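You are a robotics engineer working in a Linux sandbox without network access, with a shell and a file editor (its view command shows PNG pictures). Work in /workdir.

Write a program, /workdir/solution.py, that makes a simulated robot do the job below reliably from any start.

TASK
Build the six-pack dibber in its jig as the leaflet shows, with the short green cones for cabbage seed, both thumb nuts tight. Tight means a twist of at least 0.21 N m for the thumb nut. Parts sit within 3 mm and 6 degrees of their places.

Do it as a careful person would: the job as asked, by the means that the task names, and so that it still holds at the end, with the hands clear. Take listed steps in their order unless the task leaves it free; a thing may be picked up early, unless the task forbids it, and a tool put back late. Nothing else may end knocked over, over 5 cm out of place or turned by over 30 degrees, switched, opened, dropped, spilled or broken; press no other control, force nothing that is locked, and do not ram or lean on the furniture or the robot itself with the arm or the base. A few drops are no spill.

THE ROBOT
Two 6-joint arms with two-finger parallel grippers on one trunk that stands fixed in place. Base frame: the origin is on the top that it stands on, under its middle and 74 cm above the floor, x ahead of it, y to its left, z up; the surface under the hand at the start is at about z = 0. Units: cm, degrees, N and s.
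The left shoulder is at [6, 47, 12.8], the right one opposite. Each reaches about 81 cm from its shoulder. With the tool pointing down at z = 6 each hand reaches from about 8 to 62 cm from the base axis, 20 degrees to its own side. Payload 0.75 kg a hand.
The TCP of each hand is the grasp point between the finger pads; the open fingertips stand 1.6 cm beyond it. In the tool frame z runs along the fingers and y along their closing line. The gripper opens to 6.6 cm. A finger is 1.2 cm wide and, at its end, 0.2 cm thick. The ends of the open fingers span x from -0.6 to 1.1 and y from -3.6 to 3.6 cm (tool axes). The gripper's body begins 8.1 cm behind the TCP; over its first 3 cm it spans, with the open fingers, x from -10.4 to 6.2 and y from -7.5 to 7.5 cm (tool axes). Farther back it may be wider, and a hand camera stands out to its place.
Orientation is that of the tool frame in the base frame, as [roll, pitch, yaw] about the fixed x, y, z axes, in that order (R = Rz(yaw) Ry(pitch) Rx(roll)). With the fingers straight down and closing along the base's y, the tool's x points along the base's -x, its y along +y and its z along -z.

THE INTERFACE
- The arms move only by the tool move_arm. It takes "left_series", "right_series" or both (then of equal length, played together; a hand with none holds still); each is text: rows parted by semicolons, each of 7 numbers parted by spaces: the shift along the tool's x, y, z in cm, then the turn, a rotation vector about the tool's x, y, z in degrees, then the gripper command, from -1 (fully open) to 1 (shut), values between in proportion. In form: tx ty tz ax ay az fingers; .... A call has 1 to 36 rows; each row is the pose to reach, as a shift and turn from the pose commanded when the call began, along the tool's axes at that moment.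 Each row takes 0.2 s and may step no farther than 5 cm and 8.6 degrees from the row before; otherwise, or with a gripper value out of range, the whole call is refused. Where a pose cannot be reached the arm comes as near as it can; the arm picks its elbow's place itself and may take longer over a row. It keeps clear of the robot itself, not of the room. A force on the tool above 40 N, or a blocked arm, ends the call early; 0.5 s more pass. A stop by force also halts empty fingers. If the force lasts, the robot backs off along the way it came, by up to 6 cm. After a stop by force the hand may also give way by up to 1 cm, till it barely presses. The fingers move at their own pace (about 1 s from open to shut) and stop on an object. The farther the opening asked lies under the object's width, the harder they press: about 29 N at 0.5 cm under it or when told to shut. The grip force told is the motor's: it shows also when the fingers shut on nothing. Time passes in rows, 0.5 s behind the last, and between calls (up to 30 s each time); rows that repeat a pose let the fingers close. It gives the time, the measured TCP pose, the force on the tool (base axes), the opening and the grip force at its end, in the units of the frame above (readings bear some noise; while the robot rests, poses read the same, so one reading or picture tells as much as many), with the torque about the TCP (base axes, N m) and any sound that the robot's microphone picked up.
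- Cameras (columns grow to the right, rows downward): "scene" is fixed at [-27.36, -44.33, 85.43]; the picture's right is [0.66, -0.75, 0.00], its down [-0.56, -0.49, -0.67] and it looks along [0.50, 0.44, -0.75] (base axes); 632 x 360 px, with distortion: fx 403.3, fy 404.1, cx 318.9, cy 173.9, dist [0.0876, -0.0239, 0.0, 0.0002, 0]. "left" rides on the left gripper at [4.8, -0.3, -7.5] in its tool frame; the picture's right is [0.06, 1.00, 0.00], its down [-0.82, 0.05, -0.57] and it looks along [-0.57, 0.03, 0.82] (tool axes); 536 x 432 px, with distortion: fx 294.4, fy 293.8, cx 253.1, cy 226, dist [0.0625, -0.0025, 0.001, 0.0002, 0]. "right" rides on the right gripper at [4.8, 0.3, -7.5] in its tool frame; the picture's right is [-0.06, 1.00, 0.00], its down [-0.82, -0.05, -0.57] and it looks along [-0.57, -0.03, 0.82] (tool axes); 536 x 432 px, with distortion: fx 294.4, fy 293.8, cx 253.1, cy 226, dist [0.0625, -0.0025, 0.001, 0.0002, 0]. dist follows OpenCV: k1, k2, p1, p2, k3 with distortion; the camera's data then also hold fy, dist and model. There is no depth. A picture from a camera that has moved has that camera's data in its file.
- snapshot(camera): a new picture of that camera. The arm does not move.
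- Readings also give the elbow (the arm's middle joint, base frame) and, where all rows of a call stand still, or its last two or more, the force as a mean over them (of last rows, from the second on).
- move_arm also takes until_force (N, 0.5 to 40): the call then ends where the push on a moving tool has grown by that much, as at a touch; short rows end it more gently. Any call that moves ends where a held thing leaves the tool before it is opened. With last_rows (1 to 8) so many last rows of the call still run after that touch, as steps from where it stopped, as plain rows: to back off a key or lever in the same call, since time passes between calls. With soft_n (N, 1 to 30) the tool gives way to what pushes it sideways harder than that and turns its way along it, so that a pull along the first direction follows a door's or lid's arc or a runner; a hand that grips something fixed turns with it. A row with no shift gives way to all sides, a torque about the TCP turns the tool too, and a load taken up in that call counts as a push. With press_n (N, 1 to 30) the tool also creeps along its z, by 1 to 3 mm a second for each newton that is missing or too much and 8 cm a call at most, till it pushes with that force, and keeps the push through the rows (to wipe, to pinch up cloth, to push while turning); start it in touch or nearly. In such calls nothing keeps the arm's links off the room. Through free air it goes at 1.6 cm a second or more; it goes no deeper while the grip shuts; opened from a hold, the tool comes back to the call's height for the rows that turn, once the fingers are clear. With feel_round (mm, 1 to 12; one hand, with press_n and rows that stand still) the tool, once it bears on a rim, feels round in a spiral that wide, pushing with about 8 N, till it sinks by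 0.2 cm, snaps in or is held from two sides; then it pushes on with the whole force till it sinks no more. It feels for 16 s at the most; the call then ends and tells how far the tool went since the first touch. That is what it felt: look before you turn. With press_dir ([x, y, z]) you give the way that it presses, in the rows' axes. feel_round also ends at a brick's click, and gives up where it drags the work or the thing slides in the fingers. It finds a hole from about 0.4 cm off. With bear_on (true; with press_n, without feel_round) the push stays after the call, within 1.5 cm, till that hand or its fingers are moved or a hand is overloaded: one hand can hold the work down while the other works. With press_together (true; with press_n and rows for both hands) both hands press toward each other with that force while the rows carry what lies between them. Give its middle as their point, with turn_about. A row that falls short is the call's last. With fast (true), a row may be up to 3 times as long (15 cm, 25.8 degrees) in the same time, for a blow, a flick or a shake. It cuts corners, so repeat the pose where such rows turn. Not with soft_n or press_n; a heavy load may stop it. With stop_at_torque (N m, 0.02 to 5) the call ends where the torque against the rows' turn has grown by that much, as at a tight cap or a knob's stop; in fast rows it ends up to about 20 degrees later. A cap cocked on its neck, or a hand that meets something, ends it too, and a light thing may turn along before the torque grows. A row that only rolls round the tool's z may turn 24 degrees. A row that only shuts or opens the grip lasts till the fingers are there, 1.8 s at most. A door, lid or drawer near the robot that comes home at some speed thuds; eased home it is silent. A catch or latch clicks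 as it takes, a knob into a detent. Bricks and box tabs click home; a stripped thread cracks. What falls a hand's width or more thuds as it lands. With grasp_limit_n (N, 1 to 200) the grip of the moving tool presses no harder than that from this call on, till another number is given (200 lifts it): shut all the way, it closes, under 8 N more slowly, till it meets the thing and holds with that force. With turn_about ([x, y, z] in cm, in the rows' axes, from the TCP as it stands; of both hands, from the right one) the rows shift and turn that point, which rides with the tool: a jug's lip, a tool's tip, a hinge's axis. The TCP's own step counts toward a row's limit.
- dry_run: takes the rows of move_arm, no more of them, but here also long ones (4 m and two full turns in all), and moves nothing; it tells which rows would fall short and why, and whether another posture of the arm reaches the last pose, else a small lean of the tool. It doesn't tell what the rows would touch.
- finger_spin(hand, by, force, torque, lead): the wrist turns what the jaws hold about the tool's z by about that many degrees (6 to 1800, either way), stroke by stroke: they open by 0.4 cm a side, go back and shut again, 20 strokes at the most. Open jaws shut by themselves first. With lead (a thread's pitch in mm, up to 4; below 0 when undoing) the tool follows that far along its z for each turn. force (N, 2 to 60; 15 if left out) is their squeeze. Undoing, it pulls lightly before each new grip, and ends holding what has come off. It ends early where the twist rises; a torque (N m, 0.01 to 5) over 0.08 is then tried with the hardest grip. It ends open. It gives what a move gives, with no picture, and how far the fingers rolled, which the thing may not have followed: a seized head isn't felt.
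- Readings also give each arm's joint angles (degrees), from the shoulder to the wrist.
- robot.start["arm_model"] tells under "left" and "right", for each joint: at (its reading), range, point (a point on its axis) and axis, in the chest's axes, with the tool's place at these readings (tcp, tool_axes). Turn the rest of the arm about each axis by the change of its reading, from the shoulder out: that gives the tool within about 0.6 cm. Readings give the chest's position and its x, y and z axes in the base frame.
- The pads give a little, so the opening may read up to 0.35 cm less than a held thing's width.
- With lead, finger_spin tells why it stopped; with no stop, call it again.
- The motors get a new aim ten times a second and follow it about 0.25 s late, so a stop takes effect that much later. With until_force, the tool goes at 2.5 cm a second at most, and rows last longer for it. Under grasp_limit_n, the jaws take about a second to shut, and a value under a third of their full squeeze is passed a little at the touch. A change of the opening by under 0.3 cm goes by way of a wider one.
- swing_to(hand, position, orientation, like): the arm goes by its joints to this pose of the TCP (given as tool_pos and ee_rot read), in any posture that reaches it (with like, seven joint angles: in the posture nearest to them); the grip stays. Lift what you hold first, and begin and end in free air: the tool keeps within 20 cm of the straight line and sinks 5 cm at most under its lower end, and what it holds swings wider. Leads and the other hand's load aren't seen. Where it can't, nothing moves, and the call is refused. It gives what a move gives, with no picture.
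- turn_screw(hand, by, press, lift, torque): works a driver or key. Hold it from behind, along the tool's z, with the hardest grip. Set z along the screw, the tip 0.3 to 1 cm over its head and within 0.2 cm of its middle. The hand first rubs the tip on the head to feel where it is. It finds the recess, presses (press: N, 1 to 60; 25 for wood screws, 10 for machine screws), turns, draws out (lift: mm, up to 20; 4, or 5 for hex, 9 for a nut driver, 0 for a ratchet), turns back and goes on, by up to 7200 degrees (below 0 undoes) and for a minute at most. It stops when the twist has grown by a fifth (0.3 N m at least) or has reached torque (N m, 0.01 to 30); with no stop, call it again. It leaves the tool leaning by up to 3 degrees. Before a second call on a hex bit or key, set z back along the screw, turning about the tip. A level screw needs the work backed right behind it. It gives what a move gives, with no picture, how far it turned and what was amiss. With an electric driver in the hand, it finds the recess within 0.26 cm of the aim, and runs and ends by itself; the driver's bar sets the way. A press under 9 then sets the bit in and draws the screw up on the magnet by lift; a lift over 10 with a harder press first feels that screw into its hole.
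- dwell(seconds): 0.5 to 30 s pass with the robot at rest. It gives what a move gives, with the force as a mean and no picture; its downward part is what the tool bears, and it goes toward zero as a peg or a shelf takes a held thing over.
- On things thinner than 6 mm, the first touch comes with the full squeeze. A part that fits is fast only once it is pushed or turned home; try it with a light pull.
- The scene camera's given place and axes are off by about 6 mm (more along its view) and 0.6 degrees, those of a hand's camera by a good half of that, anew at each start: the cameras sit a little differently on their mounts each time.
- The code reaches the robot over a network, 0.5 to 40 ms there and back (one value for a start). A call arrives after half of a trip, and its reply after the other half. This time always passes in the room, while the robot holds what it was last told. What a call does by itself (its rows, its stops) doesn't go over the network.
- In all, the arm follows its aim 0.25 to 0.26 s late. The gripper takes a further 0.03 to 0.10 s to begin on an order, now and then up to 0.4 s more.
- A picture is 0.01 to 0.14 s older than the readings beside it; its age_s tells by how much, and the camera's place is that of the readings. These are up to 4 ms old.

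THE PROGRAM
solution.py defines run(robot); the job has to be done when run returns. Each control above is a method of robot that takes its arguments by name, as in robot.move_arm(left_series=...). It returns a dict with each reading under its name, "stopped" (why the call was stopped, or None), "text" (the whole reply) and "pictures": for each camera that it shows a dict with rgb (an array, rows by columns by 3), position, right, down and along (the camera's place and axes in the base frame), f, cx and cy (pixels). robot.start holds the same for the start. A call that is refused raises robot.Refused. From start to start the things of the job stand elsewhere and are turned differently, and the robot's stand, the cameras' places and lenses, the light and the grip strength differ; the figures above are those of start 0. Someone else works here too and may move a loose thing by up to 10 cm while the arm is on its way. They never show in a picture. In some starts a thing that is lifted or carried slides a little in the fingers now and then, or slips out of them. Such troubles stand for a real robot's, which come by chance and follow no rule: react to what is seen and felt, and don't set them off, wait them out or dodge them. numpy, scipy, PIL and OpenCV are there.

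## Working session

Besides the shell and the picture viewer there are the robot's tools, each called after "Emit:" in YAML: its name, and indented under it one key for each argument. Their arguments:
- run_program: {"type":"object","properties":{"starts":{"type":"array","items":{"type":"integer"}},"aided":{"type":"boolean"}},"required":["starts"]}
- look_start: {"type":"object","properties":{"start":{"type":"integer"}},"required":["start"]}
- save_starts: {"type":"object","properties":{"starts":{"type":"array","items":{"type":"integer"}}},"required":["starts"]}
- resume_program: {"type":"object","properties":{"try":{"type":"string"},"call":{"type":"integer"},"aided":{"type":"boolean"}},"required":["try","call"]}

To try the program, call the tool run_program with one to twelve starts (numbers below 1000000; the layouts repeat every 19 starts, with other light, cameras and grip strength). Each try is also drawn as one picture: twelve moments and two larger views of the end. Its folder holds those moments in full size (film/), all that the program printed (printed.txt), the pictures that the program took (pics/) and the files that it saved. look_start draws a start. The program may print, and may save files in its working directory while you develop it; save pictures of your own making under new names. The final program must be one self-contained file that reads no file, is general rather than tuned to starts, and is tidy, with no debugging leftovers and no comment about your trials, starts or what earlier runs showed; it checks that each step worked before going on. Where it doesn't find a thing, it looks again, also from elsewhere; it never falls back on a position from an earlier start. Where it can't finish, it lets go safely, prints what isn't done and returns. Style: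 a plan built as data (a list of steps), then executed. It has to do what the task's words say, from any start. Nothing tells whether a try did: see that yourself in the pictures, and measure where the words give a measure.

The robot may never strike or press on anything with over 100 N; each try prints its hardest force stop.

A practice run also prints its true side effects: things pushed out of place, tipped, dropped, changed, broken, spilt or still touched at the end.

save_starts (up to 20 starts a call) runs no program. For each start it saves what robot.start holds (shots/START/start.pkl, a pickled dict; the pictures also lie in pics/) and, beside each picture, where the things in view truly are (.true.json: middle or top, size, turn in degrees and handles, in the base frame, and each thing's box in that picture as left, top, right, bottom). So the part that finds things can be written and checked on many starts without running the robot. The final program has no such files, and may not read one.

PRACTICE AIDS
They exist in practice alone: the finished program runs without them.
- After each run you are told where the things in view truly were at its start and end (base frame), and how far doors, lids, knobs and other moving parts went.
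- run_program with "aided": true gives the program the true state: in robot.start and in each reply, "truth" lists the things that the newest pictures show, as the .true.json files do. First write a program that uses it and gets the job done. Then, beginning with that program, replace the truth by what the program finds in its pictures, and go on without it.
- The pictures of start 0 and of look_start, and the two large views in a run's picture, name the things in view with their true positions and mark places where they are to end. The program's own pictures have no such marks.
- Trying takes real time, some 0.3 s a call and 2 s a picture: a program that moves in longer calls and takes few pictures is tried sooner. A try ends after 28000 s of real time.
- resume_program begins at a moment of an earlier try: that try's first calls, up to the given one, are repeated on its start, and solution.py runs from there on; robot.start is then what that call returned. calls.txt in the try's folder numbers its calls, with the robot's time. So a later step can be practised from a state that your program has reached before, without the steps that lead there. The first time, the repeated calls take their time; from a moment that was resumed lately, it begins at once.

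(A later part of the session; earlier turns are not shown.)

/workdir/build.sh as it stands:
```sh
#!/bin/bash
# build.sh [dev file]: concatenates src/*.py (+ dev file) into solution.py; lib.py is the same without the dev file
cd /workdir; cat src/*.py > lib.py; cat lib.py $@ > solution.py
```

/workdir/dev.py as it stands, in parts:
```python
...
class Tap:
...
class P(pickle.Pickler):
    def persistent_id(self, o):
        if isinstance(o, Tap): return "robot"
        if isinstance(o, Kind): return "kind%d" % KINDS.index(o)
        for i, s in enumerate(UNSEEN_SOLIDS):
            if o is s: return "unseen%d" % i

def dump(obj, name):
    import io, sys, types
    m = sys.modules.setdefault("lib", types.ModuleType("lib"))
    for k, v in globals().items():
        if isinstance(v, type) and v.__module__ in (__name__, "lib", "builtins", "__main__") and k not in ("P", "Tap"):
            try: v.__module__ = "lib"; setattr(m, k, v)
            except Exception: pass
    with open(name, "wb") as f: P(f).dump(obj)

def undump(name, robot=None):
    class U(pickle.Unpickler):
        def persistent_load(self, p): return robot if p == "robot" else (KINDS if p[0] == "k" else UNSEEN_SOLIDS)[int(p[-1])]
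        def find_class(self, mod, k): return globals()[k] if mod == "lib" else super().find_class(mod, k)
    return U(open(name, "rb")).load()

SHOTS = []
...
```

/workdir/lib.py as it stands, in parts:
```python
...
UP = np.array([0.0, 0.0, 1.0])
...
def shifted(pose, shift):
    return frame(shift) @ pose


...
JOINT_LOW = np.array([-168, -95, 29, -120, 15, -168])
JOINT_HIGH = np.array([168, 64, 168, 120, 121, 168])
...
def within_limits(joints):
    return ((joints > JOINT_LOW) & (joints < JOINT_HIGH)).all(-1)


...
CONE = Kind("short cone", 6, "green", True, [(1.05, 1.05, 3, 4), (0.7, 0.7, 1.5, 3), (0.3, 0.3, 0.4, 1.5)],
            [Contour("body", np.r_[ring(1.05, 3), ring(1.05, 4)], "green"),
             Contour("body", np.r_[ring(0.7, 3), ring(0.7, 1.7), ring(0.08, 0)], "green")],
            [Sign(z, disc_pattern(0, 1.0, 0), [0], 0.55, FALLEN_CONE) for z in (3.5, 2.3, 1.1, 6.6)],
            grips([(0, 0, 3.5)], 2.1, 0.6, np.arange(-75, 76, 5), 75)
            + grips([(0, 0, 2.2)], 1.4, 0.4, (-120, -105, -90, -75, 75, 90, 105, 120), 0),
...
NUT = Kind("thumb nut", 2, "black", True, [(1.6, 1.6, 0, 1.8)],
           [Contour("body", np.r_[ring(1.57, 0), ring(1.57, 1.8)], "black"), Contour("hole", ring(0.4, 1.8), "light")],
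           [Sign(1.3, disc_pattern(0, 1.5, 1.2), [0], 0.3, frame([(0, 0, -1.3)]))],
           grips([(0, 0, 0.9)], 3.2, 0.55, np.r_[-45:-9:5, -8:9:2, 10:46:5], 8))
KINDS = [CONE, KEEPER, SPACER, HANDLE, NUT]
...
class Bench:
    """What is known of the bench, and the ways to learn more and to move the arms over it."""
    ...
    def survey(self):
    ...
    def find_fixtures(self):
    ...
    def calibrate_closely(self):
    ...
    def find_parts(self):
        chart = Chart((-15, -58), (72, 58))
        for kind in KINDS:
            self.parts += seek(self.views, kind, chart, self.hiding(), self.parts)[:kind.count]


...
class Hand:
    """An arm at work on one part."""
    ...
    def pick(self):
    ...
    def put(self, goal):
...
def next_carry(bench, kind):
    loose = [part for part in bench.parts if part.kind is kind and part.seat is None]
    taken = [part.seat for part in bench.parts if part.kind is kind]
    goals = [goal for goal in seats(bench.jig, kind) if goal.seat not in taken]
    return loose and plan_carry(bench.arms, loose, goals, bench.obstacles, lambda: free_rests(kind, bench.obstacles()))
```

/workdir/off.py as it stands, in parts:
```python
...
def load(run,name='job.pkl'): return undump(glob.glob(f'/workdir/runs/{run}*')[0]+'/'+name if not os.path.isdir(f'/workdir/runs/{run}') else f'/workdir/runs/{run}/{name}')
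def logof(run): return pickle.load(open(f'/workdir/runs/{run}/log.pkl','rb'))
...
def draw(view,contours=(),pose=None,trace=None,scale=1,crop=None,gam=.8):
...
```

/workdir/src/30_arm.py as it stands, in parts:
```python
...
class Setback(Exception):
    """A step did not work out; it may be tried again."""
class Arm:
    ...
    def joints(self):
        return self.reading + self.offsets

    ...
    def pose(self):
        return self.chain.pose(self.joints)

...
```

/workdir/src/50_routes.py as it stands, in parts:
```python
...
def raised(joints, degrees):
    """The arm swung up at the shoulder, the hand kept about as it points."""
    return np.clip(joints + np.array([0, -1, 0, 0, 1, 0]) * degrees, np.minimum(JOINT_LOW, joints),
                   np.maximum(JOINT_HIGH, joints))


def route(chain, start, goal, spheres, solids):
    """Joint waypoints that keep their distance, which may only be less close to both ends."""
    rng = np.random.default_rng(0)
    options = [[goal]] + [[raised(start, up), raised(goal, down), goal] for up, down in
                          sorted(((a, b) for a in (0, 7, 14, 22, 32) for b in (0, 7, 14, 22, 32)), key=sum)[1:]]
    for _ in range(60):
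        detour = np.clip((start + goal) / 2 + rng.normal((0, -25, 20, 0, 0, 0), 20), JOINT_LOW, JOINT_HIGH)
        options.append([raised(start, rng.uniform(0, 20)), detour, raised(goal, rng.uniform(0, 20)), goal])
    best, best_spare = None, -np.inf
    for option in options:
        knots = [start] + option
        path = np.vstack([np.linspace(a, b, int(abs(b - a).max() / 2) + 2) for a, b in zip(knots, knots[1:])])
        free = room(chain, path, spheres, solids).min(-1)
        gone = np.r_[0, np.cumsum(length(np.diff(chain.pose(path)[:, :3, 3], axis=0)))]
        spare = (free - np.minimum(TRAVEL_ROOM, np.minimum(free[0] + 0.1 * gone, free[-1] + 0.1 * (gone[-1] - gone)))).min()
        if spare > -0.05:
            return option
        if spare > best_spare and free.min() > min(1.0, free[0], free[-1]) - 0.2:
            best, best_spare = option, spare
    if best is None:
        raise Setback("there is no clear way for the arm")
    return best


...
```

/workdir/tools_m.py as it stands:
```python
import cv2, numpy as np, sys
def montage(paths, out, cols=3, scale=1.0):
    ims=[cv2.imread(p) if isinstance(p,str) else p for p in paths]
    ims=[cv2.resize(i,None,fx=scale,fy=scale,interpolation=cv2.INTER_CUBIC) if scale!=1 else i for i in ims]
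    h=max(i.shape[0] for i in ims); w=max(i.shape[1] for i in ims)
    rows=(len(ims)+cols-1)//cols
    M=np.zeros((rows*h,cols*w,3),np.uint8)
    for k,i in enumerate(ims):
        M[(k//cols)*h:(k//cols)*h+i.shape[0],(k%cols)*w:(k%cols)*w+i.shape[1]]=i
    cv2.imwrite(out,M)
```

Emit:
run_program:
  starts: [0]

```text
start 0: the program ran to its end; ended at 367 s after 210 calls; force stops 0; side effects: sd cone is still touched; picture: runs/009_start0/film.png
truly, at the start (base frame, cm): short cone middle [36.1, 30.1, 2.0], turned -71.0 degrees; short cone middle [40.2, 24.2, 2.0], turned -161.0 degrees; short cone middle [33.1, 21.9, 2.0], turned 97.0 degrees; short cone middle [17.5, 12.7, 2.0], turned 64.0 degrees; short cone middle [12.2, 14.4, 2.0], turned -66.0 degrees; short cone middle [29.9, -19.8, 2.0], turned 128.0 degrees; keeper plate middle [9.5, -20.3, 0.6], turned -106.0 degrees; dibber handle middle [21.2, -30.5, 1.0], turned -89.0 degrees; spacer middle [42.8, -13.6, 2.0], turned -144.0 degrees; spacer middle [39.2, -8.7, 2.0], turned -163.0 degrees; thumb nut middle [20.9, 5.8, 0.9], turned -173.0 degrees; thumb nut middle [13.1, -34.9, 0.9], turned 139.0 degrees; dibber plate middle [30.0, -5.0, 9.7], turned -90.0 degrees; long cone middle [23.8, 27.3, 4.1], turned -84.0 degrees; cone block middle [26.5, 25.3, 3.1], turned -84.0 degrees; long cone middle [28.1, 32.4, 4.1], turned -84.0 degrees
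truly, at the end (base frame, cm): short cone middle [27.9, -9.0, 4.7], turned -168.0 degrees; short cone middle [32.0, -9.0, 4.7], turned 102.0 degrees; short cone middle [33.1, 22.0, 4.9], turned 97.0 degrees; short cone middle [31.9, -4.9, 4.7], turned 118.0 degrees; short cone middle [27.9, -4.9, 4.7], turned -22.0 degrees; short cone middle [31.9, -0.8, 4.7], turned -155.0 degrees; keeper plate middle [9.5, -20.3, 0.6], turned -106.0 degrees; dibber handle middle [21.2, -30.5, 1.0], turned -89.0 degrees; spacer middle [42.8, -13.6, 2.0], turned -144.0 degrees; spacer middle [39.2, -8.7, 2.0], turned -163.0 degrees; thumb nut middle [20.9, 5.8, 0.9], turned -173.0 degrees; thumb nut middle [13.1, -34.9, 0.9], turned 139.0 degrees; cone block middle [26.5, 25.3, 3.1], turned -84.0 degrees; long cone middle [23.8, 27.3, 4.1], turned -84.0 degrees; long cone middle [28.1, 32.4, 4.1], turned -84.0 degrees; dibber plate middle [29.9, -4.9, 9.7], turned -90.0 degrees
 -0.02 -0.04 -0.09  0.09]
  held 0.92 [-0.08  0.05 -0.08  1.24  1.38  0.  ]
  held 0.98 [-0.02 -0.02 -0.01 -0.21  0.38 -0.  ]
  down 2.0 [0.09 0.   0.25] [ 1.5 -1.5  3.8]
  held 0.88 [ 0.03 -0.06  0.01 -0.84 -0.48 -0.  ]
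  down 0.5 [-0.01 -0.    0.25] [-1.4  0.9  3.7]
  held 1.0 [ 0.04  0.02 -0.02  0.01 -0.73 -0.  ]
  placed 0.96 [ 0.01 -0.04 -0.15  0.14 -0.86  0.  ]
[120] short cone [17.84 12.64  2.04] left -10 0.1 0
  before 0.91 [ 0.04  0.02 -0.07  0.    0.   -0.  ]
  gripped 1.92 [ 0.05 -0.04  0.03 -0.31 -0.25 -0.12]
  held 0.98 [-0.03  0.07 -0.1   0.4   1.58  0.  ]
  held 0.88 [-0.05 -0.01 -0.   -0.29  0.82  0.  ]
  down 2.0 [-0.23  0.17 -0.22] [ 1.1 -4.6  3.3]
  held 0.97 [ 0.14 -0.06 -0.03 -0.87 -2.11 -0.  ]
  down 0.5 [-0.02  0.08  0.08] [-6.9 14.8 -1.6]
  held 0.9 [ 0.1   0.   -0.   -0.08 -1.64 -0.  ]
  placed 0.93 [ 0.13  0.08 -0.26 -0.22 -0.14  0.  ]
[149] short cone [36.37 30.12  2.02] left -15 0.3 4
  before 0.66 [ 0.08 -0.   -0.15  0.    0.    0.  ]
  gripped 1.92 [ 0.09  0.02  0.11 -0.21  0.12 -0.16]
  held 0.9 [-0.04 -0.03 -0.06 -0.35  2.37 -0.  ]
  held 0.98 [-0.03  0.    0.    0.04  0.25 -0.  ]
  down 2.0 [ 0.04 -0.07  0.38] [ 0.2 -1.3  3.7]
  held 0.9 [ 0.08 -0.07 -0.02 -1.19 -0.99 -0.  ]
  down 0.5 [0.06 0.02 0.33] [ 2.2 -2.7  3.5]
  held 1.0 [ 0.18  0.02 -0.03  0.38 -2.71 -0.  ]
  placed 0.96 [ 0.1  -0.   -0.19  0.2   0.09  0.  ]
[176] short cone [40.48 24.25  1.92] left -20 0.4 1
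  before 0.94 [ 0.11 -0.02 -0.09  0.    0.    0.  ]
  gripped 1.92 [-0.06 -0.06 -0.01  0.11 -0.18 -0.28]
  held 0.96 [-0.12 -0.01  0.01 -1.25  2.62  0.  ]
  held 0.98 [-0.    0.01 -0.01  0.11  0.15  0.  ]
  down 2.0 [-0.08 -0.13  0.12] [ 1.1 -2.3  3.1]
  held 0.8 [ 0.02  0.05 -0.01  0.71  0.03  0.  ]
  down 0.5 [-0.04 -0.05  0.24] [ 0.1 -1.4  3.4]
  held 1.0 [ 0.28 -0.01 -0.07 -0.21 -3.53  0.  ]
  placed 0.97 [ 0.04  0.05 -0.25  0.14 -0.78  0.  ]
[202] short cone [33.36 21.97  2.01] left 25 2.4 5
  before 0.82 [ 0.1   0.03 -0.14  0.    0.    0.  ]
  gripped 1.95 [-0.05  0.01 -0.04  0.19 -0.06  0.07]
  held 1.0 [-0.06 -0.    0.1   0.01 -0.24  0.  ]
Traceback (most recent call last):
  File "solution.py", line 995, in drive
    stopped = arm.follow(route(arm.chain, arm.joints, goal, spheres, self.obstacles(part)))
                         ~~~~~^^^^^^^^^^^^^^^^^^^^^^^^^^^^^^^^^^^^^^^^^^^^^^^^^^^^^^^^^^^^
  File "solution.py", line 832, in route
    raise Setback("there is no clear way for the arm")
lib.Setback: there is no clear way for the arm
210 30.203269648
```

```bash
cd /workdir && df -h . | tail -1; wc -l src/*; python3 - <<'E'
s=open('src/50_routes.py').read()
a=s.index('def route('); b=s.index('    best, best_spare')
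s=s[:a]+'''def climb(chain, joints, rise):
    """Waypoints straight up while the arm reaches, then up by the shoulder at about a degree for each cm."""
    steps = np.arange(1.0, rise + 0.5)
    upright = chain.joints(shifted(chain.pose(joints), steps[:, None] * UP))
    count = int(np.cumprod(within_limits(upright) & (abs(upright - joints).max(-1) < 60)).sum())
    waypoints = list(upright[:count][::-3][::-1])
    return waypoints + ([raised(([joints] + waypoints)[-1], rise - count)] if count < len(steps) else [])


def route(chain, start, goal, spheres, solids):
    """Joint waypoints that keep their distance, which may only be less close to both ends."""
    rng, rises = np.random.default_rng(0), (0, 4, 8, 13, 19, 26)
    ups, downs = [climb(chain, start, rise) for rise in rises], [climb(chain, goal, rise)[::-1] for rise in rises]
    options = [ups[a] + downs[b] + [goal] for a, b in sorted(np.ndindex(len(rises), len(rises)), key=sum)]
    for a, b in rng.integers(0, 4, (60, 2)):
        detour = np.clip((start + goal) / 2 + rng.normal((0, -25, 20, 0, 0, 0), 20), JOINT_LOW, JOINT_HIGH)
        options.append(ups[a] + [detour] + downs[b] + [goal])
'''+s[b:]
s=s.replace('''np.minimum(free[0] + 0.1 * gone, free[-1] + 0.1 * (gone[-1] - gone)))).min()
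        if spare > -0.05:''','''np.minimum(free[0] + np.maximum(gone - 5, 0) / 3,
                                                           free[-1] + np.maximum(gone[-1] - gone - 5, 0) / 3))).min()
        if spare > -0.15:''').replace("free[0], free[-1]) - 0.2:","free[0], free[-1]) - 0.3:")
open('src/50_routes.py','w').write(s)
s=open('dev.py').read()
s=s.replace('''        if isinstance(o, Kind)''','''        if LIGHT and isinstance(o, View): return "view"
        if isinstance(o, Kind)''').replace('return robot if p == "robot" else','return None if p == "view" else robot if p == "robot" else').replace("def dump(obj, name):","LIGHT = False\ndef dump(obj, name, light=False):\n    global LIGHT; LIGHT = light")
open('dev.py','w').write(s)
E
cat > x2.py <<'E'
def run(robot):
    tap = Tap(robot)
    try:
        if RESUME:
            b = undump("/workdir/runs/%s/b%d.pkl" % RESUME, tap); tap.n = RESUME[1]
        else:
            b = Bench(tap); b.survey(); b.find_fixtures(); b.calibrate_closely(); b.find_parts()
        for kind in KINDS:
            while True:
                c = next_carry(b, kind)
                if not c: break
                dump(b, "b%d.pkl" % tap.n, True)
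                print("[%d]" % tap.n, kind.name, c.part.middle, c.arm.name, c.grip.tilt, round(c.cost, 1), c.goal.seat)
                h = Hand(b, c); h.pick(); h.put(c.goal)
                if kind is NUT:
                    dump((b, h), "nut.pkl", True); print("nut at call", tap.n); raise Setback("end")
    except Exception: traceback.print_exc(limit=-1)
    print(tap.n, time.process_time()); dump((b, SHOTS), "job.pkl"); pickle.dump(tap.log, open("log.pkl", "wb"))
E
cat > t11.py <<'E'
from off import *
b,S=load('009_start0')
for p in b.parts: print(p.kind.name,p.middle,p.seat)
p=[p for p in b.parts if p.kind is CONE and p.seat is None][0]
import off
off.LIGHT=True
log=logof('009_start0'); print([(i+1,l[0]) for i,l in enumerate(log)][198:])
E
python3 t11.py; tail -12 runs/009_start0/calls.txt | cut -c1-150
```

```text
/dev/vda        252G  2.2G   79G   3% /
  202 src/10_geom.py
  199 src/20_view.py
  109 src/30_arm.py
  111 src/40_things.py
  171 src/45_parts.py
   60 src/50_routes.py
   97 src/55_grasps.py
   92 src/70_job.py
   95 src/80_fit.py
 1136 total
short cone [28.41 -5.03  4.7 ] 3
short cone [32.51 -5.01  4.7 ] 0
short cone [32.53 -9.11  4.7 ] 1
short cone [28.43 -9.13  4.7 ] 4
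short cone [32.49 -0.91  4.7 ] 2
short cone [33.46 22.    1.87] None
keeper plate [ 10.04 -20.43   0.66] None
spacer [39.63 -8.68  1.87] None
spacer [ 43.23 -13.53   1.84] None
handle [ 21.78 -30.51   0.98] None
thumb nut [ 13.69 -35.03   0.85] None
thumb nut [21.32  5.74  0.89] None
[(199, 'move_arm'), (200, 'move_arm'), (201, 'move_arm'), (202, 'snapshot'), (203, 'move_arm'), (204, 'snapshot'), (205, 'move_arm'), (206, 'move_arm'), (207, 'move_arm'), (208, 'move_arm'), (209, 'move_arm'), (210, 'snapshot')]
199 349.6 s move_arm
200 351.3 s move_arm
201 353.0 s move_arm
202 353.0 s snapshot
203 358.9 s move_arm
204 358.9 s snapshot
205 360.9 s move_arm
206 362.4 s move_arm
207 363.5 s move_arm
208 364.8 s move_arm
209 366.5 s move_arm
210 366.5 s snapshot
```

```bash
cd /workdir && python3 - <<'E'
from off import *
b,S=load('009_start0')
class U(Tap):
    def __init__(s): pass
    def __getattr__(s,n): raise AttributeError
for a in b.arms: a.robot=U(); a.asked_opening=3.1 if a.name=='left' else a.asked_opening
import sys
for k in ('Bench','Arm','Part','Solid','Chain','View','Trace'): sys.modules.setdefault('lib',type(sys)('lib')); c=globals()[k]; c.__module__='lib'; setattr(sys.modules['lib'],k,c)
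dump(b,'/workdir/runs/009_start0/b201.pkl',True)
E
sed -i 's/tap.n = RESUME\[1\]/tap.n = RESUME[1]\n            if "left_tool_pos" in robot.start:\n                for a in b.arms: a.take(robot.start); a.guess_aim()/' x2.py
echo 'RESUME=("009_start0",201)' > r.py; ./build.sh dev.py r.py x2.py
```

```text
(no output)
```

Emit:
resume_program:
  try: "009_start0"
  call: 201

```text
start 0: the program ran to its end; ended at 557 s after 138 calls; force stops 0; side effects: sd nut is still touched; picture: runs/010_start0/film.png
truly, at the start (base frame, cm): short cone middle [36.1, 30.1, 2.0], turned -71.0 degrees; short cone middle [40.2, 24.2, 2.0], turned -161.0 degrees; short cone middle [33.1, 21.9, 2.0], turned 97.0 degrees; short cone middle [17.5, 12.7, 2.0], turned 64.0 degrees; short cone middle [12.2, 14.4, 2.0], turned -66.0 degrees; short cone middle [29.9, -19.8, 2.0], turned 128.0 degrees; keeper plate middle [9.5, -20.3, 0.6], turned -106.0 degrees; dibber handle middle [21.2, -30.5, 1.0], turned -89.0 degrees; spacer middle [42.8, -13.6, 2.0], turned -144.0 degrees; spacer middle [39.2, -8.7, 2.0], turned -163.0 degrees; thumb nut middle [20.9, 5.8, 0.9], turned -173.0 degrees; thumb nut middle [13.1, -34.9, 0.9], turned 139.0 degrees; dibber plate middle [30.0, -5.0, 9.7], turned -90.0 degrees; long cone middle [23.8, 27.3, 4.1], turned -84.0 degrees; cone block middle [26.5, 25.3, 3.1], turned -84.0 degrees; long cone middle [28.1, 32.4, 4.1], turned -84.0 degrees
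truly, at the end (base frame, cm): short cone middle [27.8, -1.0, 4.7], turned -64.0 degrees; short cone middle [27.8, -5.1, 4.7], turned -22.0 degrees; keeper plate middle [30.0, -5.2, 7.3], turned -90.0 degrees; dibber handle middle [29.9, -5.2, 12.9], turned -90.0 degrees; spacer middle [29.9, 2.3, 9.9], turned -96.0 degrees; spacer middle [30.0, -12.5, 9.9], turned -67.0 degrees; thumb nut middle [29.9, 2.6, 16.1], turned -128.0 degrees; thumb nut middle [13.1, -34.9, 0.9], turned 139.0 degrees; dibber plate middle [29.9, -5.1, 9.7], turned -90.0 degrees; cone block middle [26.5, 25.3, 3.1], turned -84.0 degrees; long cone middle [23.8, 27.3, 4.1], turned -84.0 degrees; leaflet middle [56.7, -6.5, 13.3], turned -92.0 degrees; long cone middle [28.1, 32.4, 4.1], turned -84.0 degrees
0.    0.    0.1 ]
  gripped 5.54 [ 0.02 -0.05 -0.01  0.14  0.1  -0.21]
  held 1.0 [ 0.17  0.02 -0.12  0.2  -0.22  0.08]
  held 0.97 [-0.    0.    0.    0.02  0.03 -0.01]
  down 6.9 [-0.04  0.03  0.16] [2.2 2.9 3.1]
  held 0.96 [ 0.01  0.   -0.    0.1   0.03  0.01]
  down 0.3 [-0.03  0.06  0.36] [-0.4  1.6  2.6]
  held 0.98 [-0.    0.01  0.03 -0.06  0.82 -0.1 ]
  placed 0.99 [-0.04 -0.01 -0.17 -0.01 -0.09 -0.31]
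[249] spacer [39.63 -8.68  1.87] right 0 0.0 0
  before 1.0 [ 0.03 -0.08 -0.06  0.    0.    0.  ]
  gripped 1.77 [ 0.07 -0.16  0.26  0.19  0.07  0.06]
  held 0.85 [ 0.4   0.11 -0.09 -0.3  -3.18  0.  ]
  held 0.91 [-0.11 -0.02 -0.   -0.11  1.49  0.  ]
  down 5.7 [-0.01  0.05  0.13] [0.  0.3 3.6]
  held 0.95 [-0.02  0.04  0.01  0.37  0.22  0.  ]
  down 0.3 [0.   0.07 0.2 ] [0.3 1.7 3.2]
  held 0.84 [-0.07  0.01  0.13  0.16  0.05 -0.  ]
  placed 0.98 [-0.17 -0.11 -0.13 -0.89 -0.76  0.  ]
[280] spacer [ 43.23 -13.53   1.84] right -10 0.1 1
  before 1.0 [ 0.04 -0.08 -0.06  0.    0.    0.  ]
  gripped 1.87 [-0.04  0.04 -0.08 -0.14  0.21 -0.09]
  held 0.66 [-0.02 -0.08  0.01 -0.3   0.97  0.  ]
  held 0.92 [ 0.33 -0.02 -0.13 -0.36 -2.79 -0.  ]
  down 5.7 [ 0.11  0.03 -0.32] [ 9.6 16.7  5. ]
  held 0.95 [ 0.17 -0.02 -0.1  -0.07 -1.52 -0.  ]
  down 0.3 [ 0.01  0.01 -0.06] [1.2 2.9 4.5]
  held 0.81 [-0.32 -0.09  0.36 -1.14  1.31  0.  ]
  placed 0.93 [-0.19  0.01 -0.03 -0.65  0.32  0.  ]
[302] handle [ 21.78 -30.51   0.98] right 0 0.0 0
  before 0.82 [-0.09 -0.05 -0.02  0.    0.    0.09]
  gripped 2.29 [-0.08 -0.04 -0.07  0.2   0.12  0.02]
  held 0.99 [ 0.43 -0.01 -0.25  0.06 -0.19  0.  ]
  held 0.96 [-0.05  0.02  0.09 -0.    0.51 -0.11]
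  down 1.7 [-0.02  0.01  0.01] [0.6 1.1 2.6]
  held 0.91 [ 0.01  0.   -0.    0.05  0.05  0.01]
  down 0.3 [-0.07  0.04  0.11] [1.8 2.6 2.9]
  held 0.83 [-0.04 -0.    0.    0.01  0.2  -0.01]
  placed 0.91 [-0.17 -0.03 -0.07 -0.35  0.26 -0.12]
[325] thumb nut [21.32  5.74  0.89] left 6 0.1 1
  before 0.54 [-0.03  0.02 -0.02  0.    0.    0.  ]
  gripped 3.04 [-0.04  0.05 -0.06  0.05 -0.03  0.04]
  held 0.6 [ 0.17 -0.05 -0.32 -0.82 -1.93 -0.  ]
  held 0.6 [ 0.01 -0.   -0.04 -0.13  0.45  0.  ]
  down 0.0 [ 0.    0.04 -0.13] [  8.5 -18.    3.3]
nut at call 339
Traceback (most recent call last):
  File "solution.py", line 1217, in run
    dump((b, h), "nut.pkl", True); print("nut at call", tap.n); raise Setback("end")
                                                                ^^^^^^^^^^^^^^^^^^^^
lib.Setback: end
339 7.242578904
```

```bash
cd /workdir
cat > t12.py <<'E'
from off import *
b,S=load('010_start0'); print([(i,s[0],s[2]) for i,s in enumerate(S)])
ims=[draw(S[i][1],KINDS[S[i][2]].contours,S[i][3]) for i in map(int,sys.argv[1:])]
montage(ims,'v/a.png',3)
E
python3 t12.py 1 8 14 26 30 32
```

```text
[(0, 'before', 0), (1, 'held', 0), (2, 'held', 0), (3, 'held', 0), (4, 'held', 0), (5, 'placed', 0), (6, 'before', 1), (7, 'held', 1), (8, 'held', 1), (9, 'held', 1), (10, 'held', 1), (11, 'placed', 1), (12, 'before', 2), (13, 'held', 2), (14, 'held', 2), (15, 'held', 2), (16, 'held', 2), (17, 'placed', 2), (18, 'before', 2), (19, 'held', 2), (20, 'held', 2), (21, 'held', 2), (22, 'held', 2), (23, 'placed', 2), (24, 'before', 3), (25, 'held', 3), (26, 'held', 3), (27, 'held', 3), (28, 'held', 3), (29, 'placed', 3), (30, 'before', 4), (31, 'held', 4), (32, 'held', 4)]
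```

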